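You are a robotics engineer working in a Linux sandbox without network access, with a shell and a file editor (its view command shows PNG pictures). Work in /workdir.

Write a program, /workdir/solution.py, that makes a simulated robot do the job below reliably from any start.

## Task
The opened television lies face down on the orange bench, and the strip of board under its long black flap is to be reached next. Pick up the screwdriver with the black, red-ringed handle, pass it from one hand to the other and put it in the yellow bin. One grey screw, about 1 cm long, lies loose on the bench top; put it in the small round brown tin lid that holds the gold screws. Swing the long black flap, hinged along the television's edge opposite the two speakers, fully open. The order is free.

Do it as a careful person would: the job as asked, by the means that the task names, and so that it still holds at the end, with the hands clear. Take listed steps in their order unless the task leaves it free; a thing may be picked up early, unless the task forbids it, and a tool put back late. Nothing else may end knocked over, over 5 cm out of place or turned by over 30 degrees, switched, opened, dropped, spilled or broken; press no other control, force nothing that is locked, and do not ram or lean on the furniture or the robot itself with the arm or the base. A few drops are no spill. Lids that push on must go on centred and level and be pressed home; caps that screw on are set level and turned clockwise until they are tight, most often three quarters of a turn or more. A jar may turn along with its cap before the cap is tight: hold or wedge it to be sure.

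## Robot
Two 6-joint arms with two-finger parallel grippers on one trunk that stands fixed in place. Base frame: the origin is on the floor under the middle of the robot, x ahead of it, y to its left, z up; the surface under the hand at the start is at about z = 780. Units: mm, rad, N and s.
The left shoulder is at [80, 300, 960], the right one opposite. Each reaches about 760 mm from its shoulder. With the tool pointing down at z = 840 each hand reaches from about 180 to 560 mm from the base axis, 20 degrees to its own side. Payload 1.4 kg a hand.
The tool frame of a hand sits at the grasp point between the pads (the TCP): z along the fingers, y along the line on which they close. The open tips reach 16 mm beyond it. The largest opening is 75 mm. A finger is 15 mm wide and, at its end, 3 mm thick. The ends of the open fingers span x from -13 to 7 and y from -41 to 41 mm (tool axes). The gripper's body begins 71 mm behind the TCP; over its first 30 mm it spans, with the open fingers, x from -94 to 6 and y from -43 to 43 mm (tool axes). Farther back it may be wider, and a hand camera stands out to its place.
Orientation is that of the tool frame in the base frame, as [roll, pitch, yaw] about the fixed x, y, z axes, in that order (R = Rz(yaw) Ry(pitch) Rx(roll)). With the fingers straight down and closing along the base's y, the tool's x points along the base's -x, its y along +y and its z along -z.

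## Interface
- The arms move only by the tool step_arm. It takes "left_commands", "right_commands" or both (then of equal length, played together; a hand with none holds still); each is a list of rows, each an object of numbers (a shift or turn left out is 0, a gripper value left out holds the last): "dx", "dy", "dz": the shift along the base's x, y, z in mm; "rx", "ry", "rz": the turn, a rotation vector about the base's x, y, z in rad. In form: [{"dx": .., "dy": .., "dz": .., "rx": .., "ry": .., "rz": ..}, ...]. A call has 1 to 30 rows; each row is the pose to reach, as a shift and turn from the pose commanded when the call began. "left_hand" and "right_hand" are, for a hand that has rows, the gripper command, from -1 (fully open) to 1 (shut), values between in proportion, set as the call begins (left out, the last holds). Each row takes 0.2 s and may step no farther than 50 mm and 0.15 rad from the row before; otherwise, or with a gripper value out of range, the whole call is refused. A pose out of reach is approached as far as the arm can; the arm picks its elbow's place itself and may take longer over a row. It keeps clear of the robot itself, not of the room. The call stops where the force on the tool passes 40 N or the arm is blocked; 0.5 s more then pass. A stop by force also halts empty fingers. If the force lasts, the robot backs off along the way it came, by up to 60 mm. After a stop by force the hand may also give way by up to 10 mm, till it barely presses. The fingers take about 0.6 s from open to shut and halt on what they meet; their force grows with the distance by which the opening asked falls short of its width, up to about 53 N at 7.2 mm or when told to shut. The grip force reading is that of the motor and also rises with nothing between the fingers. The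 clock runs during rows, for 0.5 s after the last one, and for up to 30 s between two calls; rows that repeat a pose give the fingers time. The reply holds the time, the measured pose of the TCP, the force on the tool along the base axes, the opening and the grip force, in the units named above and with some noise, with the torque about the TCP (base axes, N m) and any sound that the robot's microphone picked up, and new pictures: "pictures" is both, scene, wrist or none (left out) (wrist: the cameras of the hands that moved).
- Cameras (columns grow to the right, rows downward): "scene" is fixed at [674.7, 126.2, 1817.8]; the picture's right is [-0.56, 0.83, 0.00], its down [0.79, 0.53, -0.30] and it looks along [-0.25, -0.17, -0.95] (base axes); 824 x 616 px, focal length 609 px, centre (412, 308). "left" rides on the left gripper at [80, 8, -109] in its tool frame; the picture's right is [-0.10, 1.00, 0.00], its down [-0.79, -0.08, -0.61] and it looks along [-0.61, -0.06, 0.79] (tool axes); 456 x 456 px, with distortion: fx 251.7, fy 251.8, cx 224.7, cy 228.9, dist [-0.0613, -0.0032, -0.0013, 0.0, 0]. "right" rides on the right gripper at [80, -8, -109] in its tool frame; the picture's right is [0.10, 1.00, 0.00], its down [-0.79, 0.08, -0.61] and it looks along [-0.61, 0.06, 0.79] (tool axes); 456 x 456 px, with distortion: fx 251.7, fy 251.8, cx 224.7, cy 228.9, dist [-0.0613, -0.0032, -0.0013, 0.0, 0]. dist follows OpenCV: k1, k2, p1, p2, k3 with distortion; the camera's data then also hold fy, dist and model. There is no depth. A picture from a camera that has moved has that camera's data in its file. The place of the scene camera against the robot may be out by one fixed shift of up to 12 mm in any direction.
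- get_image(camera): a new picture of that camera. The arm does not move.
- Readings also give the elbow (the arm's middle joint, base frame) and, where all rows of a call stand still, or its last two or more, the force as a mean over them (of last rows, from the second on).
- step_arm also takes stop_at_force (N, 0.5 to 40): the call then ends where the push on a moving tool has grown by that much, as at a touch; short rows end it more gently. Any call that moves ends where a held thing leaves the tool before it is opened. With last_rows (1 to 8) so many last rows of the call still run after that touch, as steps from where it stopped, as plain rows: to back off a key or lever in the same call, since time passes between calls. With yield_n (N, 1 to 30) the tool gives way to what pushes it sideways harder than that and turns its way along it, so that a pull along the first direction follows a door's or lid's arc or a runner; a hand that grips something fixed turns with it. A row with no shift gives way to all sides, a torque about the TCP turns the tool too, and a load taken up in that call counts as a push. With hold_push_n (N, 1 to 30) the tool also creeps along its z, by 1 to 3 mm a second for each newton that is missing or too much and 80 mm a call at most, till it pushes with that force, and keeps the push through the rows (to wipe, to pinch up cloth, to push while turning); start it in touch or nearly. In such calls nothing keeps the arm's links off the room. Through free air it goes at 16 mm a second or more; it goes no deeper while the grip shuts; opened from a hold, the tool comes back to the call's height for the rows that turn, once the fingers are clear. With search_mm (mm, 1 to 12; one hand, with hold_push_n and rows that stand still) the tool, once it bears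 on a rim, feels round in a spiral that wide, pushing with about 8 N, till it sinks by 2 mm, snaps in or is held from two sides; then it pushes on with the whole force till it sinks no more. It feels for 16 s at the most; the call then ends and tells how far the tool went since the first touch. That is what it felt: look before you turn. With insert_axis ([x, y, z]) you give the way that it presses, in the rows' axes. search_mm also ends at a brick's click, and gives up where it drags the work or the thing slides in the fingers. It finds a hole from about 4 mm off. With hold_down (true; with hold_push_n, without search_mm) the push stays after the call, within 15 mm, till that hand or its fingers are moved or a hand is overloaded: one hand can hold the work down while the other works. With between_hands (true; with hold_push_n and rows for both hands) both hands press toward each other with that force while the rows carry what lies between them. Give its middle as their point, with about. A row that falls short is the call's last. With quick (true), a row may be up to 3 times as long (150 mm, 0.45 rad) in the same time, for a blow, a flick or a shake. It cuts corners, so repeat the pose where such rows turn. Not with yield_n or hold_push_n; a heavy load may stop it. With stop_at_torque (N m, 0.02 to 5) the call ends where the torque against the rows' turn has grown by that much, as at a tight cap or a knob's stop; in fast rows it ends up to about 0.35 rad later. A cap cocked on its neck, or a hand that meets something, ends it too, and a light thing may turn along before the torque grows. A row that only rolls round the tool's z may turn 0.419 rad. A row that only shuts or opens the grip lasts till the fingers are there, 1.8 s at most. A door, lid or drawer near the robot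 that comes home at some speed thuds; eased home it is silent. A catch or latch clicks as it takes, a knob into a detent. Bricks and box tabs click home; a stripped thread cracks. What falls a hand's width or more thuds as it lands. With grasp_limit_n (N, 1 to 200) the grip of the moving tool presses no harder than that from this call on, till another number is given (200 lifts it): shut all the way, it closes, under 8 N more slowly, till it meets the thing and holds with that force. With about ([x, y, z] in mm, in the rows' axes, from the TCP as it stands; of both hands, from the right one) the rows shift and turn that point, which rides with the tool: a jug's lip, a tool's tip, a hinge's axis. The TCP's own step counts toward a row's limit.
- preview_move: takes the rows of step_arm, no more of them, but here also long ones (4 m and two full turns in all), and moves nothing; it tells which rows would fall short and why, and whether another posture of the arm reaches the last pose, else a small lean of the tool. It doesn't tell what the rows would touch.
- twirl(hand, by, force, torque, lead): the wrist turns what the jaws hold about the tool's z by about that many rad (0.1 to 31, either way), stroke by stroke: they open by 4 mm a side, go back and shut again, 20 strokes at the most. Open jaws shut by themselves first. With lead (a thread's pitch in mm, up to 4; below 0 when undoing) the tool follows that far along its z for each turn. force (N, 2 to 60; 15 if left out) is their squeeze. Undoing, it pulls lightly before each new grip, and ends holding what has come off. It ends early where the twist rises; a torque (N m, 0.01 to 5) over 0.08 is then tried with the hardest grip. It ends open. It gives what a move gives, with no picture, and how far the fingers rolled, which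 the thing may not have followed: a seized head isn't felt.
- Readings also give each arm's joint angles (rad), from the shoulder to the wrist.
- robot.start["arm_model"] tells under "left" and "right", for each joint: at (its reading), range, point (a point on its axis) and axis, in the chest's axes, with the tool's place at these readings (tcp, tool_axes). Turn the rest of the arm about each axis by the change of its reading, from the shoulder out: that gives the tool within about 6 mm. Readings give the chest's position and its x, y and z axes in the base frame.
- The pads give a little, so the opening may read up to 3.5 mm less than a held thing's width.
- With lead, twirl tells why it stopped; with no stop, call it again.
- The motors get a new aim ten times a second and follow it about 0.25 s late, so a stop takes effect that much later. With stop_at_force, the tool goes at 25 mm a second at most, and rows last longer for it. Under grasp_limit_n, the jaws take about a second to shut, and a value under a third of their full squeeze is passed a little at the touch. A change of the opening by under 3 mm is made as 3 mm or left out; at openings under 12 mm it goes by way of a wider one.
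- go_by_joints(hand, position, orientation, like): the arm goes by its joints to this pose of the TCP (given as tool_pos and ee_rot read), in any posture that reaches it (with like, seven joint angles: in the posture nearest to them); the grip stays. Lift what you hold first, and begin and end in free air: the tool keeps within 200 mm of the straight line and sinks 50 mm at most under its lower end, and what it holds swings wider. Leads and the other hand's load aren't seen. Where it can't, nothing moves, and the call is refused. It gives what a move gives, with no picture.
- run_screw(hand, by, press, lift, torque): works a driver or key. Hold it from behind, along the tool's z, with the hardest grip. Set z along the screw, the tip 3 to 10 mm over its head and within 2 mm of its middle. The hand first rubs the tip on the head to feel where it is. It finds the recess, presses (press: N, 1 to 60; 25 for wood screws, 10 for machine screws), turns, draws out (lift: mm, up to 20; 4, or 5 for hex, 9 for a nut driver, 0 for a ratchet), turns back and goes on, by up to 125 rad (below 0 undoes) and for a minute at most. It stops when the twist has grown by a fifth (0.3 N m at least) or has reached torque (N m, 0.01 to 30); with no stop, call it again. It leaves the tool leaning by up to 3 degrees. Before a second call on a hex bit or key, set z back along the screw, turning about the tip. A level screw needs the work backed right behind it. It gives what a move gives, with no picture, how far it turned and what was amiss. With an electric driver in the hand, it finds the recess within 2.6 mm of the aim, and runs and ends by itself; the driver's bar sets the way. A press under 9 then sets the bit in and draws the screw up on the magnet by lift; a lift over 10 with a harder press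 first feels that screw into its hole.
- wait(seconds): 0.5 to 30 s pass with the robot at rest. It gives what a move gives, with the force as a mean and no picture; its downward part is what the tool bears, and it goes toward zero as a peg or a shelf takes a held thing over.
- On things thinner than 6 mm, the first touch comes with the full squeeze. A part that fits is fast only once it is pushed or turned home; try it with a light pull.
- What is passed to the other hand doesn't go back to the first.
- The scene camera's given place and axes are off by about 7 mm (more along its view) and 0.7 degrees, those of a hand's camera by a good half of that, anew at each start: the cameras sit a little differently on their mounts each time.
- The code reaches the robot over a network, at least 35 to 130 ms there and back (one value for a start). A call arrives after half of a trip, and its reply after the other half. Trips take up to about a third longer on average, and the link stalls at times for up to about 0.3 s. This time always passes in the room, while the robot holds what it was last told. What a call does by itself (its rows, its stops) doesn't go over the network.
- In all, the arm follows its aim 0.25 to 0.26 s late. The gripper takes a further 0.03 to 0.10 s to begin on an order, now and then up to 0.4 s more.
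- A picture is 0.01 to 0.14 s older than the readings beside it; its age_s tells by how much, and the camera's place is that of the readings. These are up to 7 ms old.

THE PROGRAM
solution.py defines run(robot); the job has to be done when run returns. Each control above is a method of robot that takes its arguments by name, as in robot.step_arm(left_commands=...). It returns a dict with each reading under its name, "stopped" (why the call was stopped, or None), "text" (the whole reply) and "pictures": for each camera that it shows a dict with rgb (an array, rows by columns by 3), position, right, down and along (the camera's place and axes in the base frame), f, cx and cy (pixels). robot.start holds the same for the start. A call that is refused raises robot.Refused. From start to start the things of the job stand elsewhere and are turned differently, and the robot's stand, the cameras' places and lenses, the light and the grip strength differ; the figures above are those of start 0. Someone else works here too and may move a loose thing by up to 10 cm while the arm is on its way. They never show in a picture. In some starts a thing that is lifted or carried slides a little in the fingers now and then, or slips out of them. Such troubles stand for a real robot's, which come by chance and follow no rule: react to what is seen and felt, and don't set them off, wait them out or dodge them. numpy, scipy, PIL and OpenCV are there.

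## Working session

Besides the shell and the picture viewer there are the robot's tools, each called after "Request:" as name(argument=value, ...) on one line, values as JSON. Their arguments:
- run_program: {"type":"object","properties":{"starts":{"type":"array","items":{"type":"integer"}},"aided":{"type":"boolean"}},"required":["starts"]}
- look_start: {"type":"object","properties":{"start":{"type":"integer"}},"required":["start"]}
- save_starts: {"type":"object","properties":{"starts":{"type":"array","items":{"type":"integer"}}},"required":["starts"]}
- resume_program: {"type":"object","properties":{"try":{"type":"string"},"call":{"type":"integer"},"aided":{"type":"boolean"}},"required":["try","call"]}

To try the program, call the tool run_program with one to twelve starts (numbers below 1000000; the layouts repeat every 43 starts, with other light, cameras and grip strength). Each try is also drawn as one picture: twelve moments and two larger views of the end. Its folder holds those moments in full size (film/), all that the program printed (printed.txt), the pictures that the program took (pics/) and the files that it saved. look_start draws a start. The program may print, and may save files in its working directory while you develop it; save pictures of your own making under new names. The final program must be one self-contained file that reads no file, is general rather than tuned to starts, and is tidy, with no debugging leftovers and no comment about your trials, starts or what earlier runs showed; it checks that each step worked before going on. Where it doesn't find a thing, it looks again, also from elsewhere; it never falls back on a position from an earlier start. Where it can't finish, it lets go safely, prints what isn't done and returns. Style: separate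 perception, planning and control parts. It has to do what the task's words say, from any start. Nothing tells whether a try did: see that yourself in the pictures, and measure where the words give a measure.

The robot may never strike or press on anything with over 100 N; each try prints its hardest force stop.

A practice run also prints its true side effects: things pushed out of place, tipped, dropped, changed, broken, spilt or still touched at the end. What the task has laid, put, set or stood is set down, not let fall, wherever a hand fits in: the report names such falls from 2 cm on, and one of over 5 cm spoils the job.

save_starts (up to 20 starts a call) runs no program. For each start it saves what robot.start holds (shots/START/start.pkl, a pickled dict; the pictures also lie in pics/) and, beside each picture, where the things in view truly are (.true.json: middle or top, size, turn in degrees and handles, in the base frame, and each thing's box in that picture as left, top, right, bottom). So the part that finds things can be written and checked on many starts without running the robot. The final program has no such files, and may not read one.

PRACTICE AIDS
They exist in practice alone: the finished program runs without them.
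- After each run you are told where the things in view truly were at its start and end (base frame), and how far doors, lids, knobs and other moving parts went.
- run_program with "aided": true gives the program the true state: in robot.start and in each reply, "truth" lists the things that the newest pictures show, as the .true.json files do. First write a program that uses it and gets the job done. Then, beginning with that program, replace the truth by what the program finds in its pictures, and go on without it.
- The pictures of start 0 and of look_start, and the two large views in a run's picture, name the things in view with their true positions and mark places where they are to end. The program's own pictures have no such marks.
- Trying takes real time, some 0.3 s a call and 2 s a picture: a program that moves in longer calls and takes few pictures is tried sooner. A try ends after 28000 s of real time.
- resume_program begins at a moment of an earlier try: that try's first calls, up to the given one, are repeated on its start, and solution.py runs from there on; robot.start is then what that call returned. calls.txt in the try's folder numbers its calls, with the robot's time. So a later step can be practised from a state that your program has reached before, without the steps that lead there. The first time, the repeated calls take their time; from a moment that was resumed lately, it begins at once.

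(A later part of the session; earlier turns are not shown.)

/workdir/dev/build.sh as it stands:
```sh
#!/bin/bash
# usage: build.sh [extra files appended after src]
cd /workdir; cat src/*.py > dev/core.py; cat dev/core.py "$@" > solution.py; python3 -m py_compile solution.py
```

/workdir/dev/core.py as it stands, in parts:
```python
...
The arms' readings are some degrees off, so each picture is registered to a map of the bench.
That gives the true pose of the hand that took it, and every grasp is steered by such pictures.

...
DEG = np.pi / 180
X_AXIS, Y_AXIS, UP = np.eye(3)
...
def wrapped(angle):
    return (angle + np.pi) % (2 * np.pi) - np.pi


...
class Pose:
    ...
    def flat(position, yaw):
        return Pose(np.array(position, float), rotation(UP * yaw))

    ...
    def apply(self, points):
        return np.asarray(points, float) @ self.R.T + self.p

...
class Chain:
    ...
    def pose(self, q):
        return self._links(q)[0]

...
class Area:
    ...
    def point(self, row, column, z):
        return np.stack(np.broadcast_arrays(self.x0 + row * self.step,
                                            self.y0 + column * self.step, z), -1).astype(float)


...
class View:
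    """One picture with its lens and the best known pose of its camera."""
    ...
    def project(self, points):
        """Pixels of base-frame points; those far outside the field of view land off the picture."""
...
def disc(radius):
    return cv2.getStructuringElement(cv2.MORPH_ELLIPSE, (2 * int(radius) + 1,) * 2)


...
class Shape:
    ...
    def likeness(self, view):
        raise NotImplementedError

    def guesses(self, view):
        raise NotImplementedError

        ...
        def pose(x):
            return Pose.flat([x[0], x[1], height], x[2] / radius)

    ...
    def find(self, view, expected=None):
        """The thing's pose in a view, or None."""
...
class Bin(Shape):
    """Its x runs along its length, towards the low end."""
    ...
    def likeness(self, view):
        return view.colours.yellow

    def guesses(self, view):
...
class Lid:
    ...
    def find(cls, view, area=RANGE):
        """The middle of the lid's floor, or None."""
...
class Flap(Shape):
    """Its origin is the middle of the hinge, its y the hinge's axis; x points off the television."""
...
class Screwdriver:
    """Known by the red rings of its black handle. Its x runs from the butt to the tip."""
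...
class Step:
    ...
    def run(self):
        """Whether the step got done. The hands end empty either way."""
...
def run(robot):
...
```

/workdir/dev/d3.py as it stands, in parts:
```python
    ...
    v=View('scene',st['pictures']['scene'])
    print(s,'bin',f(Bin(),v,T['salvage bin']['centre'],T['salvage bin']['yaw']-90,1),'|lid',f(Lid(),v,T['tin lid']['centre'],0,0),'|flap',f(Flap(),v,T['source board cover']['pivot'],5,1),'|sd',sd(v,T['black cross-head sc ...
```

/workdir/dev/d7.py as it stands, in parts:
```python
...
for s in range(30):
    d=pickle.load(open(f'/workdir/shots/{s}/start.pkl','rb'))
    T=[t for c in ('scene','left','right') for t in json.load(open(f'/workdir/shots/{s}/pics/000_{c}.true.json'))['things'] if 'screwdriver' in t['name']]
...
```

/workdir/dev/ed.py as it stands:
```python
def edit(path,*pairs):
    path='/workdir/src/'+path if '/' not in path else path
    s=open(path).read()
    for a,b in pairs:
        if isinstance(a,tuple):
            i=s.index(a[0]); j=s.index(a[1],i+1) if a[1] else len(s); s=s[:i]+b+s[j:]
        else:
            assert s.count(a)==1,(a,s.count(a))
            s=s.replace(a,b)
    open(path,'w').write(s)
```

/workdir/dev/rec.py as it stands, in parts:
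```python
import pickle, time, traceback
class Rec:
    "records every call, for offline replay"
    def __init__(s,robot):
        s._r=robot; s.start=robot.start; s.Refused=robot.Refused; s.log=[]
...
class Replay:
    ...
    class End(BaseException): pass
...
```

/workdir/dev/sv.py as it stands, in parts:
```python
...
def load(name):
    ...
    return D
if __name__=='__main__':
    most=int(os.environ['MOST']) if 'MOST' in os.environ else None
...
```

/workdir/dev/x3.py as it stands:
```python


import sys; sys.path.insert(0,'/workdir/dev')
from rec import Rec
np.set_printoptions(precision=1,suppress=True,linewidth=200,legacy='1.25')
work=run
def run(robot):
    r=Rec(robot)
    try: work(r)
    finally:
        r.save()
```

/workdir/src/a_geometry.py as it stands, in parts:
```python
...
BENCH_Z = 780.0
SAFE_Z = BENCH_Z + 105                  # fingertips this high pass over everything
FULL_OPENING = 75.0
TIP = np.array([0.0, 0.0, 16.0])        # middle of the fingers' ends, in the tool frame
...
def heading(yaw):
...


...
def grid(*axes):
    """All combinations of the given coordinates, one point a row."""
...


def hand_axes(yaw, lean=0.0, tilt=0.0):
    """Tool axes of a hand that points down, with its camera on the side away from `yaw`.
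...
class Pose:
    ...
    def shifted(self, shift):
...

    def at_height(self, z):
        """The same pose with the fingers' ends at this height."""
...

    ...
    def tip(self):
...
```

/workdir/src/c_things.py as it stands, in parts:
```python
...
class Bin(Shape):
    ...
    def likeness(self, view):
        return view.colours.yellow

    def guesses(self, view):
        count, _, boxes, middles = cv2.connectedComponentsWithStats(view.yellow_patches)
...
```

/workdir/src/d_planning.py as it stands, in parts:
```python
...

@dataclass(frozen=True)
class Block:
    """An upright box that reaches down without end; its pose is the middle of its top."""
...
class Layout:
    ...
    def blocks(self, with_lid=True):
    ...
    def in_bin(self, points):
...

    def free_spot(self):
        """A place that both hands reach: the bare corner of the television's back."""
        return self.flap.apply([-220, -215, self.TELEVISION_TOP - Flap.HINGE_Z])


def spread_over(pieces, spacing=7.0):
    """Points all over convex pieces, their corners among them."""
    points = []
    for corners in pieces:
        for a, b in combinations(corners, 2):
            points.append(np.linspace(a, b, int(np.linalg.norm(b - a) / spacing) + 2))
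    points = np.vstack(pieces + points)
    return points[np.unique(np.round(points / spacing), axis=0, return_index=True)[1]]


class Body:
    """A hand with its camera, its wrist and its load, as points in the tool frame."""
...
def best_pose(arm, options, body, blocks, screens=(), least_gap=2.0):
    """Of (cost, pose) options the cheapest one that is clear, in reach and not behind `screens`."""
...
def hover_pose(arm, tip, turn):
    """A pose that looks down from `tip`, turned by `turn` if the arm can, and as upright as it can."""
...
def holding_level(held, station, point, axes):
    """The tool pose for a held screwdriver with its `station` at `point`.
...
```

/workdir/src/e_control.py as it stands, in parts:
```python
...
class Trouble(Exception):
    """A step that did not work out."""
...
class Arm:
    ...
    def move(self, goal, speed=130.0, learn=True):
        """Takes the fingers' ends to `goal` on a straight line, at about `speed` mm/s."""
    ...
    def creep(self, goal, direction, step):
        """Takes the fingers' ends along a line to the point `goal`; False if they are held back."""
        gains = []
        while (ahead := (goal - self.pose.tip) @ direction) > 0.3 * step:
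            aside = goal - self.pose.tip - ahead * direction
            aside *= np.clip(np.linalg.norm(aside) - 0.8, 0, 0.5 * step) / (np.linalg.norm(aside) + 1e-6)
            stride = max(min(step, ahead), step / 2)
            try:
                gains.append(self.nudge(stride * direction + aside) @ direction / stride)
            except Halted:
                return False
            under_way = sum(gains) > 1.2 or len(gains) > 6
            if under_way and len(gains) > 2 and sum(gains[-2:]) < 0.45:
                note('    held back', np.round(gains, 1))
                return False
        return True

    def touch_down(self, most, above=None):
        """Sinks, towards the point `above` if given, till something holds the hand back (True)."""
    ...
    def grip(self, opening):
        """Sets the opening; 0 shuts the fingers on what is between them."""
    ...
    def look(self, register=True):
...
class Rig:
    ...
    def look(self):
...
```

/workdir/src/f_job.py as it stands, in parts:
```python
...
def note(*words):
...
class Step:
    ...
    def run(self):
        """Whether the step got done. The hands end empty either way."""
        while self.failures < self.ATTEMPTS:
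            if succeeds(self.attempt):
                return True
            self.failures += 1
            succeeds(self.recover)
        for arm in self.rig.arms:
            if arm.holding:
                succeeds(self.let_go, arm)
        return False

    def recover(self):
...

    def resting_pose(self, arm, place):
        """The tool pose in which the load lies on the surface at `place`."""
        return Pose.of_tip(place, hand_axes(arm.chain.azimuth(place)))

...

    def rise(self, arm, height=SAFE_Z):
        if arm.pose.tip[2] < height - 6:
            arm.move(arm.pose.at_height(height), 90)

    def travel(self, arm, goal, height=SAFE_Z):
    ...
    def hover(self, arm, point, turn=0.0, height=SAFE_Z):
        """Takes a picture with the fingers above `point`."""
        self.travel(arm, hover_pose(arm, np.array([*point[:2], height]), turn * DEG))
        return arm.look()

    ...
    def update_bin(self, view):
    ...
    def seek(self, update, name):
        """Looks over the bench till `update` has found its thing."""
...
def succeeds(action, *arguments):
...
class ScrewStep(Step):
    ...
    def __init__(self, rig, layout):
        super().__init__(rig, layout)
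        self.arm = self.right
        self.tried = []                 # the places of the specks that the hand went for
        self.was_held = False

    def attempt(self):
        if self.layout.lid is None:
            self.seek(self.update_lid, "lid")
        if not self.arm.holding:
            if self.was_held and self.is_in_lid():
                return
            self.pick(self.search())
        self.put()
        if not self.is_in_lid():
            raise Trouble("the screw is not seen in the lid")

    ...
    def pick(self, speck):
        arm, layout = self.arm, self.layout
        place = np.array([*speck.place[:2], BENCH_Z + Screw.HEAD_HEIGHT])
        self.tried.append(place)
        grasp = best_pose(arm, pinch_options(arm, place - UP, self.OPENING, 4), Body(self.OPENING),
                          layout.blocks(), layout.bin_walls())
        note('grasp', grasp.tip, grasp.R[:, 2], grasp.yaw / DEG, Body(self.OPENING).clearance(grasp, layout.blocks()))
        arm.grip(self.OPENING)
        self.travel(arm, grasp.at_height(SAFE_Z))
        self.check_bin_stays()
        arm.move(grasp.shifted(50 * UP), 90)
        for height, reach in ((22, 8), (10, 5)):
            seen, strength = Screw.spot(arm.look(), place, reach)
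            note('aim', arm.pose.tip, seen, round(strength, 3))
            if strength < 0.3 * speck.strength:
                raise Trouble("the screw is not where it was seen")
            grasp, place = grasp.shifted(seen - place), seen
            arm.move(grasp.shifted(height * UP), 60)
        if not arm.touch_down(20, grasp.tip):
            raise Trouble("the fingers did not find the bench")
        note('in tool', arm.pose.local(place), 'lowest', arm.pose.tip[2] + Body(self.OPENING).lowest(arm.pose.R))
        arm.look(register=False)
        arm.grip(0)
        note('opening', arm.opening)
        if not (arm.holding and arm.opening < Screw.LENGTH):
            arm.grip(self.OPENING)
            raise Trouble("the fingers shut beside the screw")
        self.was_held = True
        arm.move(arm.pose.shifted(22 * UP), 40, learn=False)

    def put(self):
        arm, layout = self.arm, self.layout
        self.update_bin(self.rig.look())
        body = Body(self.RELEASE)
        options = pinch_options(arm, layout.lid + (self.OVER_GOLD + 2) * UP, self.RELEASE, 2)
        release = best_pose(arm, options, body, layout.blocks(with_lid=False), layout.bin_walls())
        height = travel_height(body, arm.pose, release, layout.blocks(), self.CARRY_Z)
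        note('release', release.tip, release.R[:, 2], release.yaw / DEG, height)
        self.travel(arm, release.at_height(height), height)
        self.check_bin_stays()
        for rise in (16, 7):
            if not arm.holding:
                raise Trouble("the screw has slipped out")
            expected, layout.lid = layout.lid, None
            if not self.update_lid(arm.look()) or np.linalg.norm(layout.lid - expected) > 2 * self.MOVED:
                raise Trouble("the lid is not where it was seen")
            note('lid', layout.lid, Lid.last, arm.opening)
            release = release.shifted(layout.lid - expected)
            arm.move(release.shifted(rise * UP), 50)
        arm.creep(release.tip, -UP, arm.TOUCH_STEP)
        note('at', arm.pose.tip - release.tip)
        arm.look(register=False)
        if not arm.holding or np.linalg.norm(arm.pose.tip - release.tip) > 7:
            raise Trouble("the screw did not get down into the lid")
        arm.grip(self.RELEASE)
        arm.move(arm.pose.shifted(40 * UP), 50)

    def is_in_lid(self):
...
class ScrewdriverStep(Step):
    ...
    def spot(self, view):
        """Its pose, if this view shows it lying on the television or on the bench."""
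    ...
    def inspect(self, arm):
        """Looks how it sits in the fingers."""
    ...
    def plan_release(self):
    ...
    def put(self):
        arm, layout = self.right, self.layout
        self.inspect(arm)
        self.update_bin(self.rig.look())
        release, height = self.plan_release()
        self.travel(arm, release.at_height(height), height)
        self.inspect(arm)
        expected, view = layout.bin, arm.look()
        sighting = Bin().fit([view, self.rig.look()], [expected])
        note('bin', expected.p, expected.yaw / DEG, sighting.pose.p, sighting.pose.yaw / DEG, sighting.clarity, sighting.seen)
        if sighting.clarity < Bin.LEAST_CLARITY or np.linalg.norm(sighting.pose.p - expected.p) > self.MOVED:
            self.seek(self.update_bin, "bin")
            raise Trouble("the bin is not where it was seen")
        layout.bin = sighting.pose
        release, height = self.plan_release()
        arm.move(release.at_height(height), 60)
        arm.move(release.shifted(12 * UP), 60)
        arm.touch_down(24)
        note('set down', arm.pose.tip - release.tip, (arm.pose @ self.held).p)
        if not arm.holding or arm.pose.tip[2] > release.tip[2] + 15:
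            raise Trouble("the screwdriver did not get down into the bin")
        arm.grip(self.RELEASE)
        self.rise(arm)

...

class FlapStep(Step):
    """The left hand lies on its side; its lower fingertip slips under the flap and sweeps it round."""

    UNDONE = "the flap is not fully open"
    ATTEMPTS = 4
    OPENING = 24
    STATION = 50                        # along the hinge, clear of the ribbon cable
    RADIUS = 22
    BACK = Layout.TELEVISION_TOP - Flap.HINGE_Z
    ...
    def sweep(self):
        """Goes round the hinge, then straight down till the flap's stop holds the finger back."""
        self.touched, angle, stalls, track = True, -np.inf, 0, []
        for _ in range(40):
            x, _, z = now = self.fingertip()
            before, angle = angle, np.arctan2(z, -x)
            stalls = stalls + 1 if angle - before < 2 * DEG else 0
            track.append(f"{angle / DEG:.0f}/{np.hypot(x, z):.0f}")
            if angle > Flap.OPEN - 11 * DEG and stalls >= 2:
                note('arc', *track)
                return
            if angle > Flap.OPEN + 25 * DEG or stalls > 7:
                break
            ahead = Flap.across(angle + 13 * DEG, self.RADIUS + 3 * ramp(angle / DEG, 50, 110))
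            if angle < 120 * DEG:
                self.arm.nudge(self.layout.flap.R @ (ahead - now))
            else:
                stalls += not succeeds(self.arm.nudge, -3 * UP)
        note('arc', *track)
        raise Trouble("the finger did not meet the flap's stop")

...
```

```bash
cd /workdir && head -22 runs/018_start0/printed.txt | cut -c1-200; cat > dev/d15.py <<'E'
import sys,pickle; sys.path.insert(0,'/workdir/dev')
import core
from core import *
from rec import Replay
np.set_printoptions(precision=2,suppress=True,linewidth=200,legacy='1.25')
core.note=lambda *a:None
r=Replay(f'/workdir/runs/{sys.argv[1]}/log.pkl'); orig=Bin.fit; got=[]
def fit(self,views,guesses):
    s=orig(self,views,guesses); print(r.i,[v.camera for v in views],s.pose.p,round(s.pose.yaw/DEG,1),round(s.clarity,2),round(s.seen,2))
    got.append((views,s))
    if len(views)==2: raise r.End()
    return s
Bin.fit=fit
try: core.run(r)
except r.End: pass
Bin.fit=orig
views,s=got[-1]; ims=[]
for v,g in [(got[0][0][0],got[0][1]),(views[1],got[-2][1]),(views[0],s)]:
    own=Bin().fit([v],[s.pose]); print(v.camera,own.pose.p,own.pose.yaw/DEG,own.clarity,own.seen)
    c=v.project(s.pose.p); k=3 if v.camera=='scene' else 1; im=cv2.resize(v.rgb[...,::-1],None,fx=k,fy=k,interpolation=cv2.INTER_CUBIC)
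    for P,col in ((g.pose,(0,0,255)),(own.pose,(255,0,0))):
        cv2.polylines(im,[cv2.convexHull(np.int32((v.project(P.apply(Bin.corners))+.5)*k))],True,col,1)
    if k>1:
        x,y=np.int32(c*k); im=cv2.copyMakeBorder(im,228,228,228,228,0)[y:y+456,x:x+456]
    ims.append(im)
cv2.imwrite('/workdir/v/m.png',np.hstack(ims))
E
python3 dev/d15.py 018_start0
```

```text
layout [610.9 307.  804. ] [ 421.7 -330.9  780. ] [ 359.4 -147.6  781. ] [ 2.2 -0.3 -0.1 -0.5  2.9 -0.1] [-0.4  0.7 -0.6  3.3  1.9 -2.1]
specks [442. -66. 786.] s0.163 v6 b1.00 0.179; [ 365. -180.  784.] s0.019 v5 b1.00 0.018; [345. -86. 780.] s0.032 v5 b1.00 0.003; [ 301. -136.  782.] s0.012 v3 b1.00 0.003;
grasp [442.2 -66.5 780. ] [ 0.  0. -1.] 166.41284670742948 27.516212616309197
aim [444.  -66.9 830.4] [442.8 -65.5 785. ] 0.253
aim [441.4 -65.3 803.3] [442.4 -65.9 785. ] 0.256
    held back [1.3 0.8 1.5 0.2 0.9 0.1 0.1]
in tool [ 0.7 -0.4 12.5] lowest 781.4419262260697
opening 4.7
release [ 359.4 -147.6  789. ] [ 0.  0. -1.] -153.02695302991532 808.0
lid [ 357.4 -150.1  781. ] 0.54178774 4.3
lid [ 357.4 -150.1  781. ] 0.50947607 4.3
at [-0.3 -1.  -0.6]
grey in lid 0.271
sd [441.3 110.6 808.7] -151.49561316227664 grasp [427.4 103.6 803.2] [ 0.   0.1 -1. ] -151.93249300405134
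  seen [441.1 110.3 809.4] -151.26446361941507 -1.09806360933481
  seen [440.9 110.5 809.1] -151.30985316674318 -2.0689490504391697
  at [ 0.3 -0.1 -0.1]
  clasp [-15.7   0.2  11.7] 17.6
  inspect 17.6 [-15.7   0.   11.7] (array([-16. ,  -0.8,  10.5]), array([57.2,  1.7, -3.6]), (array([1, 2, 3]), array([0.6, 0.2, 0.3]), 3.4))
handover [457.4  71.8 844. ] [ 0.1 -0.8 -0.6] [ 0.4  0.7 -0.5] 844.022759817727
  inspect 17.6 [-16.   -0.8  10.5] (array([-16. ,  -2. ,  10.1]), array([57.2,  2.2, -3.2]), (array([1, 2, 3]), array([0.7, 0.3, 0. ]), 1.8))
  offered [474.2  78.2 847.1] (array([-3.7, -0.9, -1.1]), array([-57.2,   2.2,   1.4]), (array([0, 1, 2, 3]), array([2.9, 1.4, 0.6, 0.5]), 6.8))
23 ['scene'] [ 421.69 -330.92  780.  ] -118.7 0.66 1.0
40 ['scene'] [ 421.28 -333.05  780.  ] -118.6 0.66 1.0
43 ['scene'] [ 421.22 -332.9   780.  ] -118.7 0.66 1.0
59 ['scene'] [ 421.08 -332.65  780.  ] -118.6 0.66 1.0
62 ['scene'] [ 421.15 -332.53  780.  ] -118.6 0.66 1.0
77 ['scene'] [ 421.33 -332.85  780.  ] -118.6 0.65 1.0
110 ['scene'] [ 421.03 -332.37  780.  ] -118.6 0.65 1.0
115 ['right', 'scene'] [ 428.23 -320.15  780.  ] -118.3 0.55 0.85
scene [ 421.29 -332.17  780.  ] -118.60329284224522 0.657274166183124 0.9999999403953552
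scene [ 421.29 -332.1   780.  ] -118.75235464626758 0.5493651359894953 0.9999999403953552
right [ 428.15 -319.98  780.  ] -117.65602087263693 0.6005595841516761 0.7104827761650085
```

View /workdir/v/m.png

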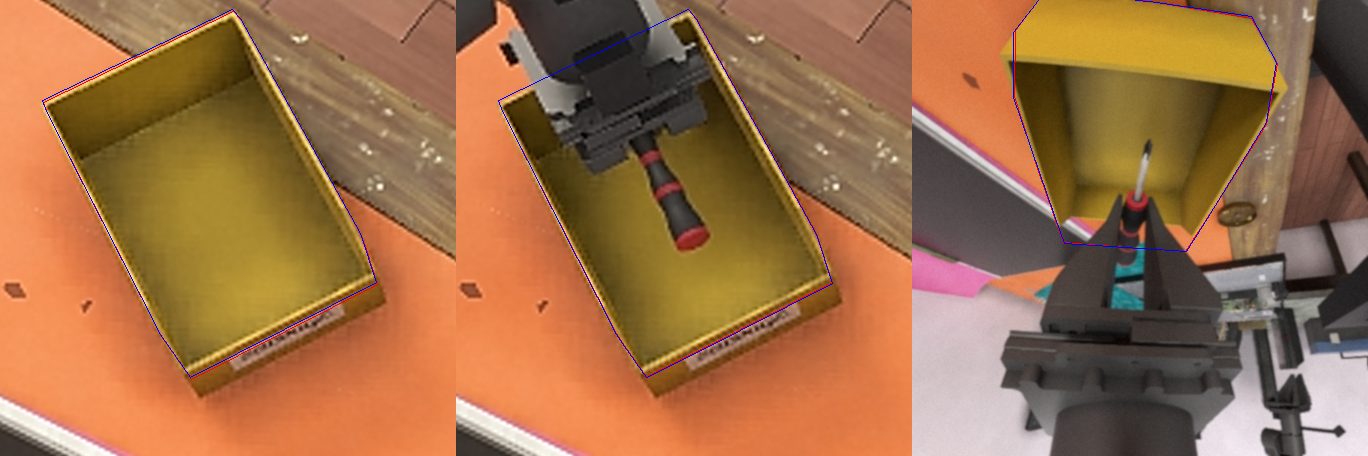

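```bash
cd /workdir && cat > dev/d16.py <<'E'
import sys,pickle,json,glob; sys.path.insert(0,'/workdir/dev')
from core import *
np.set_printoptions(precision=1,suppress=True,linewidth=200,legacy='1.25')
def scenes():
    for s in range(30):
        st=pickle.load(open(f'/workdir/shots/{s}/start.pkl','rb')); v=View('scene',st['pictures']['scene'])
        T=json.load(open(glob.glob(f'/workdir/shots/{s}/**/*scene*.true.json',recursive=True)[0]))
        T=T if isinstance(T,list) else T.get('things',T)
        t=[t for t in T if t['name']=='salvage bin']
        if t: yield f'{s}',v,t[0]
def parked():
    B={s:t for s,v,t in scenes()}
    for f in sorted(glob.glob('/workdir/runs/*/pics')):
        run=f.split('/')[-2]; P=sorted(glob.glob(f+'/*_scene.png'))
        s=str(int(run.split('start')[1])%43)
        if len(P)>1 and int(run[:3]) not in (3,4,10,11,12,13,16,17) and s in B:
            j=json.load(open(P[1][:-4]+'.json')); j['rgb']=cv2.imread(P[1])[...,::-1]
            yield run,View('scene',j),B[s]
if __name__=='__main__':
  ims=[]
  for name,v,t in (parked() if sys.argv[1]=='p' else scenes()):
    P=Bin().find(v); yaw=(t['yaw']-90)*DEG
    if P is None: print(name,'none'); continue
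    a=Bin().fit([v],[Pose.flat(P.p,yaw)]); b=Bin().fit([v],[Pose.flat(P.p,yaw+np.pi)])
    bad=abs(wrapped(P.yaw-yaw))>.3
    print(name,'BAD' if bad else '',(P.p-t['centre'])[:2],f'{a.contrast:.2f} {b.contrast:.2f} d{np.linalg.norm(a.pose.p-b.pose.p):.0f}',end=' | ')
    if bad or a.contrast<b.contrast+.03 or len(sys.argv)>2:
        x,y=np.int32(v.project(P.p+35*UP)); cut=lambda im:cv2.resize(cv2.copyMakeBorder(im,80,80,80,80,0)[y:y+160,x:x+160],None,fx=1.3,fy=1.3)
        im=np.vstack([cut(v.rgb[...,::-1].copy()),cut(np.uint8(np.dstack([Bin().likeness(v)]*3)*255))]); cv2.putText(im,name,(2,12),0,.45,(255,255,255)); ims.append(im)
  if ims: cv2.imwrite('/workdir/v/m.png',np.hstack(ims[:7]))
E
cat runs/018_start0/pics/000_scene.json | head -30 | tr -d '\n '; echo; python3 dev/d16.py s; echo; echo; python3 dev/d16.py p
```

```text
{"position":[674.7,126.2,1817.8],"right":[-0.5593,0.829,0.0],"down":[0.7911,0.5337,-0.2989],"along":[-0.2477,-0.1671,-0.9543],"f":608.6,"cx":412.0,"cy":308.0,"age_s":0.024}
0  [-8.9 -9.7] 0.38 0.35 d15 | 1  [12.3 -2.9] 0.53 0.46 d12 | 2  [-3.4 11.1] 0.55 0.54 d2 | 3  [ 15.6 -12.2] 0.39 0.35 d2 | 4 none
5  [-12.  14.] 0.52 0.49 d3 | 6  [-10.  -10.2] 0.47 0.45 d0 | 7  [-4.2 16.4] 0.38 0.37 d6 | 8  [ 5.7 18.2] 0.40 0.36 d7 | 9  [-18.9  -7.9] 0.45 0.43 d0 | 10  [-18.7   6.9] 0.41 0.38 d6 | 11  [-0.7 -6.3] 0.45 0.45 d1 | 12 BAD [  5.5 -24.1] 0.41 0.42 d8 | 13  [-11.7   6.7] 0.40 0.39 d2 | 14 none
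15  [-2.  -6.1] 0.68 0.70 d1 | 16 BAD [14.4  2.8] 0.52 0.52 d3 | 17  [-7.2  0.7] 0.45 0.44 d2 | 18 BAD [-11.  -20.1] 0.47 0.49 d7 | 19 BAD [-25.8  -3.9] 0.36 0.36 d0 | 20  [12.5 12. ] 0.56 0.52 d1 | 21  [ 12.8 -14.6] 0.47 0.42 d1 | 22  [ 10.6 -20.7] 0.41 0.40 d2 | 23  [ 1.7 11. ] 0.50 0.47 d3 | 24  [-10.6 -13.6] 0.48 0.46 d3 | 25  [-10.5  -7.5] 0.51 0.45 d1 | 26 none
27  [-5.5 14.4] 0.42 0.37 d4 | 28  [ 1.5 -6. ] 0.42 0.41 d1 | 29  [ 7.1 -3.9] 0.46 0.41 d0 | 

005_start1  [12.2 -2.7] 0.65 0.57 d11 | 005_start6  [-9.6 -8.7] 0.58 0.48 d2 | 006_start21  [ 12.9 -14.6] 0.48 0.42 d1 | 007_start1  [12.2 -2.7] 0.65 0.57 d11 | 008_start15  [-1.9 -6.4] 0.68 0.70 d1 | 008_start16 BAD [14.5  2.9] 0.73 0.71 d2 | 008_start25  [-10.3  -6.1] 0.61 0.50 d7 | 008_start3  [ 16.2 -11.6] 0.69 0.58 d1 | 008_start7  [-3.3 16.5] 0.76 0.59 d6 | 008_start8  [ 5.8 16.4] 0.71 0.55 d9 | 008_start9  [-18.6  -7.1] 0.77 0.57 d7 | 009_start2  [-3.3 11.3] 0.73 0.73 d2 | 014_start3  [ 16.2 -11.5] 0.69 0.58 d1 | 015_start1  [12.3 -2.5] 0.65 0.57 d11 | 015_start25  [-10.3  -6.1] 0.61 0.50 d7 | 015_start6  [-9.7 -8.6] 0.58 0.47 d2 | 015_start8  [ 5.8 16.4] 0.71 0.55 d9 | 018_start0 BAD [-16.  -24.1] 0.56 0.59 d14 | 018_start1  [12.3 -2.5] 0.65 0.57 d11 | 018_start21  [ 13.2 -13.9] 0.68 0.51 d13 | 018_start26  [-3.3  5.2] 0.62 0.46 d10 | 018_start7  [-3.3 16.5] 0.76 0.59 d6 | 018_start9  [-18.7  -7.1] 0.77 0.57 d7 | 
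```

View /workdir/v/m.png

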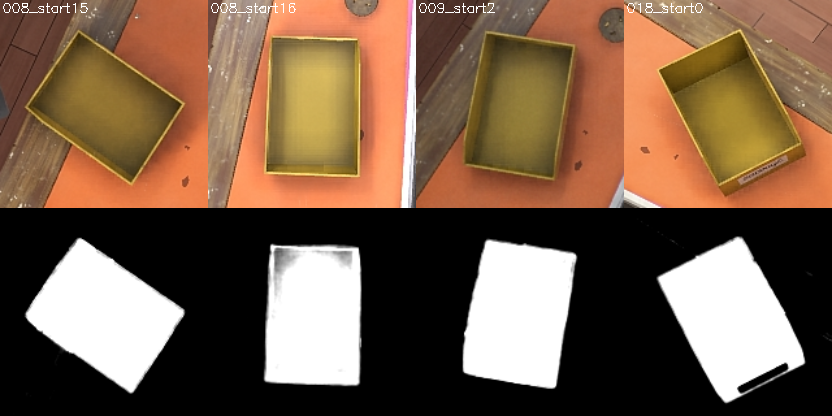

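```bash
cd /workdir && python3 - <<'E'
import sys; sys.path.insert(0,'dev')
from ed import edit
edit('src/c_things.py',
('''        return view.colours.yellow

''','''        """Yellow, with the hole filled that its label leaves."""
        yellow = view.colours.yellow
        solid = ndimage.binary_fill_holes(cv2.dilate(np.uint8(yellow > 0.5), disc(2)))
        return np.maximum(yellow, cv2.erode(np.uint8(solid), disc(3)))

'''))
E
dev/build.sh dev/x3.py;  python3 dev/d16.py s; echo; echo; python3 dev/d16.py p
```

```text
0  [ -9.7 -10.9] 0.44 0.43 d1 | 1  [12.3 -2.7] 0.53 0.46 d12 | 2  [-3.4 11. ] 0.56 0.55 d2 | 3  [ 15.5 -12.2] 0.40 0.35 d2 | 4 none
5  [-12.  14.] 0.52 0.49 d3 | 6  [-10.1 -10.3] 0.47 0.45 d0 | 7  [-4.4 16.4] 0.39 0.37 d6 | 8  [ 5.7 18.3] 0.40 0.36 d7 | 9  [-18.9  -8. ] 0.45 0.43 d0 | 10  [-18.6   6.7] 0.42 0.38 d6 | 11  [-0.7 -6.3] 0.45 0.45 d1 | 12 BAD [  5.5 -24.1] 0.41 0.42 d8 | 13  [-11.7   6.6] 0.40 0.39 d2 | 14 none
15  [-2.1 -6.1] 0.69 0.71 d1 | 16 BAD [14.4  2.8] 0.53 0.53 d3 | 17  [-7.1  0.6] 0.45 0.44 d2 | 18 BAD [-11.1 -20.1] 0.48 0.49 d7 | 19 BAD [-25.7  -3.9] 0.37 0.37 d0 | 20  [12.5 11.9] 0.56 0.52 d1 | 21  [ 12.8 -14.7] 0.48 0.42 d1 | 22  [ 10.6 -20.8] 0.42 0.41 d2 | 23  [ 1.8 11.1] 0.49 0.47 d3 | 24  [-10.6 -13.7] 0.48 0.47 d3 | 25  [-10.8  -7.7] 0.53 0.47 d0 | 26 none
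27  [-5.5 14.4] 0.42 0.37 d4 | 28  [ 1.5 -6.5] 0.43 0.43 d1 | 29  [ 7.1 -3.8] 0.46 0.42 d0 | 

005_start1  [12.2 -2.8] 0.65 0.57 d12 | 005_start6  [-9.6 -8.6] 0.58 0.48 d2 | 006_start21  [ 12.9 -14.6] 0.48 0.42 d1 | 007_start1  [12.2 -2.6] 0.65 0.57 d11 | 008_start15  [-1.9 -6.4] 0.69 0.71 d1 | 008_start16 BAD [14.5  2.6] 0.74 0.73 d2 | 008_start25  [-10.6  -6.3] 0.63 0.52 d7 | 008_start3  [ 16.2 -11.5] 0.69 0.58 d1 | 008_start7  [-3.4 16.5] 0.76 0.59 d6 | 008_start8  [ 5.9 16.3] 0.72 0.55 d9 | 008_start9  [-18.6  -7.1] 0.77 0.57 d7 | 009_start2  [-3.2 11.2] 0.74 0.73 d2 | 014_start3  [ 16.2 -11.5] 0.69 0.58 d1 | 015_start1  [12.2 -2.6] 0.65 0.57 d11 | 015_start25  [-10.7  -6.1] 0.63 0.52 d7 | 015_start6  [-9.6 -8.7] 0.58 0.47 d2 | 015_start8  [ 5.8 16.4] 0.71 0.55 d9 | 018_start0  [-10.1 -12.1] 0.64 0.52 d1 | 018_start1  [12.2 -2.7] 0.65 0.57 d11 | 018_start21  [ 13.1 -13.8] 0.68 0.51 d13 | 018_start26  [-3.6  5.2] 0.64 0.48 d10 | 018_start7  [-3.4 16.5] 0.76 0.59 d6 | 018_start9  [-18.7  -7.1] 0.77 0.57 d7 | 
```

```bash
cd /workdir && python3 - <<'E'
import sys; sys.path.insert(0,'dev')
from ed import edit
edit('src/e_control.py',
('''            if under_way and len(gains) > 2 and sum(gains[-2:]) < 0.45:''','''            if under_way and len(gains) > 2 and sum(gains[-2:]) < 0.45 and sum(gains[-3:]) < 1.6:'''))
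edit('src/d_planning.py',
(('''    def free_spot(self):''','''def spread_over'''),'''    def free_spots(self):
        """Places to set something down: the television's bare corner, then the open bench."""
        bench = self.flap.apply(grid([-220, -140], range(-360, -700, -70), [BENCH_Z - Flap.HINGE_Z]))
        corner = self.flap.apply([-220, -215, self.TELEVISION_TOP - Flap.HINGE_Z])
        return [corner, *bench[~self.in_bin(bench)]]


'''),
('''@dataclass(frozen=True)
class Handover''','''def resting_options(arm, places, held, station):
    """Tool poses that lay a held screwdriver down, best with its tip towards the arm."""
    options = []
    for (rank, place), turn, pitch in product(enumerate(places), range(-110, 111, 10), (0, 10)):
        azimuth = arm.chain.azimuth(place)
        pose = holding_level(held, station, place + (Screwdriver.RADIUS + pitch / 2) * UP,
                             hand_axes(azimuth + turn * DEG, pitch * DEG))
        away = (pose @ held).R[:, 0] @ heading(azimuth)
        options.append((10 * away + pitch / 5 + rank / 2, pose))
    return options


@dataclass(frozen=True)
class Handover'''))
edit('src/f_job.py',
(('''    def resting_pose(self, arm, place):
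        """The tool pose in''','''    def rise(self'''),'''    def resting_pose(self, arm):
        """A tool pose in which the load lies on a free spot."""
        return arm.pose

    def let_go(self, arm):
        """Sets the load down on a free spot, or failing that on whatever is beneath it."""
        succeeds(lambda: self.travel(arm, self.resting_pose(arm).shifted(15 * UP), LADEN_Z))
        arm.touch_down(arm.pose.tip[2] - BENCH_Z + 10)
        arm.grip(arm.opening + 12)
        self.rise(arm)

'''),
('''        self.travel(arm, hover_pose(arm, np.array([*point[:2], height]), turn * DEG))
''','''        height = max(height, LADEN_Z) if arm.load else height
        self.travel(arm, hover_pose(arm, np.array([*point[:2], height]), turn * DEG), height)
'''),
('''        self.was_held = False
''','''        self.taken_at = None            # the tool pose in which it was last picked up
'''),
('if self.was_held and self.is_in_lid():','if self.taken_at and self.is_in_lid():'),
('        self.was_held = True\n','        self.taken_at = arm.pose\n'),
('''                    return True
        return False


class ScrewdriverStep''','''                    return True
        return False

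    def resting_pose(self, arm):
        return self.taken_at


class ScrewdriverStep'''),
(('''    def put(self):
        arm, layout = self.right, self.layout''','''        arm.move(release.shifted(12 * UP), 60)'''),'''    def get_over_bin(self):
        """Follows the bin till the hand's camera sees it where it is expected."""
        arm, layout = self.right, self.layout
        self.update_bin(self.rig.look())
        for _ in range(3):
            release, height = self.plan_release()
            self.travel(arm, release.at_height(height), height)
            self.inspect(arm)
            expected, views = layout.bin, [arm.look(), self.rig.look()]
            sighting = Bin().fit(views, [expected] + Bin().guesses(views[1]))
            note('bin', expected.p, expected.yaw / DEG, sighting.pose.p, sighting.pose.yaw / DEG, sighting.clarity, sighting.seen)
            if sighting.clarity < Bin.LEAST_CLARITY:
                self.seek(self.update_bin, "bin")
                continue
            layout.bin = sighting.pose
            if np.linalg.norm(layout.bin.p - expected.p) < self.MOVED:
                return
        raise Trouble("the bin is not where it was seen")

    def put(self):
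        arm = self.right
        self.inspect(arm)
        self.get_over_bin()
        release, height = self.plan_release()
        arm.move(release.at_height(height), 60)
'''),
(('''    def resting_pose(self, arm, place):
        """With its tip''','''class FlapStep'''),'''    def resting_pose(self, arm):
        options = resting_options(arm, self.layout.free_spots(), self.held, self.WAIST)
        return best_pose(arm, options, Body(self.OPENING, arm.load), self.layout.blocks())


'''),
('Flap.OPEN + 25 * DEG','Flap.OPEN + 33 * DEG'))
edit('src/a_geometry.py',('FULL_OPENING = 75.0','LADEN_Z = SAFE_Z + 30                   # the same with a screwdriver in the hand\nFULL_OPENING = 75.0'))
E
dev/build.sh dev/x3.py; cat > dev/summ.sh <<'E'
#!/bin/bash
# summ.sh NNN : the lines that matter
for d in /workdir/runs/$1_start*; do echo "== $(basename $d)"; grep -h "Trouble\|^specks\|^aim\|^grey\|^level\|^arc\|^lies\|^bin\|Done\|Not done\|Error" $d/printed.txt | cut -c1-${2:-130}; done
E
chmod +x dev/summ.sh; grep -h -m1 "^specks" runs/018*/printed.txt | cut -c1-140;  grep -c Trouble runs/018*/printed.txt
```

```text
specks [442. -66. 786.] s0.163 v6 b1.00 0.179; [ 365. -180.  784.] s0.019 v5 b1.00 0.018; [345. -86. 780.] s0.032 v5 b1.00 0.003; [ 301. -13
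specks [ 435. -229.  788.] s0.043 v3 b1.00 0.047; [ 462. -172.  780.] s0.036 v3 b1.00 0.004; [ 420. -222.  779.] s0.023 v3 b1.00 0.002; [ 48
specks [523. -52. 786.] s0.176 v6 b1.00 0.194; [ 624. -400.  791.] s0.025 v3 b1.00 0.007; [445. -82. 779.] s0.039 v3 b1.00 0.004; [448.  10.
specks [ 436. -109.  785.] s0.208 v6 b1.00 0.229; [ 335. -208.  784.] s0.013 v3 b1.00 0.013; [ 543. -446.  779.] s0.045 v3 b1.00 0.005; [ 61
specks [ 421. -205.  789.] s0.047 v4 b1.00 0.044; [ 656. -110.  783.] s0.020 v3 b0.89 0.012; [ 634. -120.  787.] s0.021 v4 b0.59 0.009; [ 64
specks [ 493. -156.  786.] s0.181 v4 b1.00 0.199; [ 624. -528.  791.] s0.108 v1 b1.00 0.006; [ 654. -386.  780.] s0.038 v3 b1.00 0.004; [457
runs/018_start0/printed.txt:9
runs/018_start1/printed.txt:0
runs/018_start21/printed.txt:0
runs/018_start26/printed.txt:0
runs/018_start7/printed.txt:0
runs/018_start9/printed.txt:0
```

```bash
cd /workdir && ls && ls src dev && wc -l src/*.py && cat dev/build.sh && cat dev/x3.py && cat dev/summ.sh
```

```text
__pycache__
dev
pics
runs
shots
solution.py
src
start0
v
dev:
__pycache__
ba.py
ba2.py
build.sh
cache.py
calls.py
core.py
crop.py
d1.py
d10.py
d11.py
d12.py
d13.py
d14.py
d15.py
d16.py
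d2.py
d3.py
d4.py
d5.py
d6.py
d7.py
d8.py
d8b.py
d9.py
ed.py
geo.py
kin.py
lib.py
lidpics.py
lidtop.py
map1.pkl
map15.pkl
map16.pkl
map25.pkl
map2b.pkl
map3.pkl
map7.pkl
map8.pkl
map9.pkl
mont.py
rec.py
sol_x3.py
summ.sh
sv
sv.py
tab.py
x1.py
x2.py
x3.py
x_survey.py

src:
a_geometry.py
b_camera.py
c_things.py
d_planning.py
e_control.py
f_job.py
  207 src/a_geometry.py
  489 src/b_camera.py
  407 src/c_things.py
  250 src/d_planning.py
  214 src/e_control.py
  591 src/f_job.py
 2158 total
#!/bin/bash
# usage: build.sh [extra files appended after src]
cd /workdir; cat src/*.py > dev/core.py; cat dev/core.py "$@" > solution.py; python3 -m py_compile solution.py


import sys; sys.path.insert(0,'/workdir/dev')
from rec import Rec
np.set_printoptions(precision=1,suppress=True,linewidth=200,legacy='1.25')
work=run
def run(robot):
    r=Rec(robot)
    try: work(r)
    finally:
        r.save()
#!/bin/bash
# summ.sh NNN : the lines that matter
for d in /workdir/runs/$1_start*; do echo "== $(basename $d)"; grep -h "Trouble\|^specks\|^aim\|^grey\|^level\|^arc\|^lies\|^bin\|Done\|Not done\|Error" $d/printed.txt | cut -c1-${2:-130}; done
```

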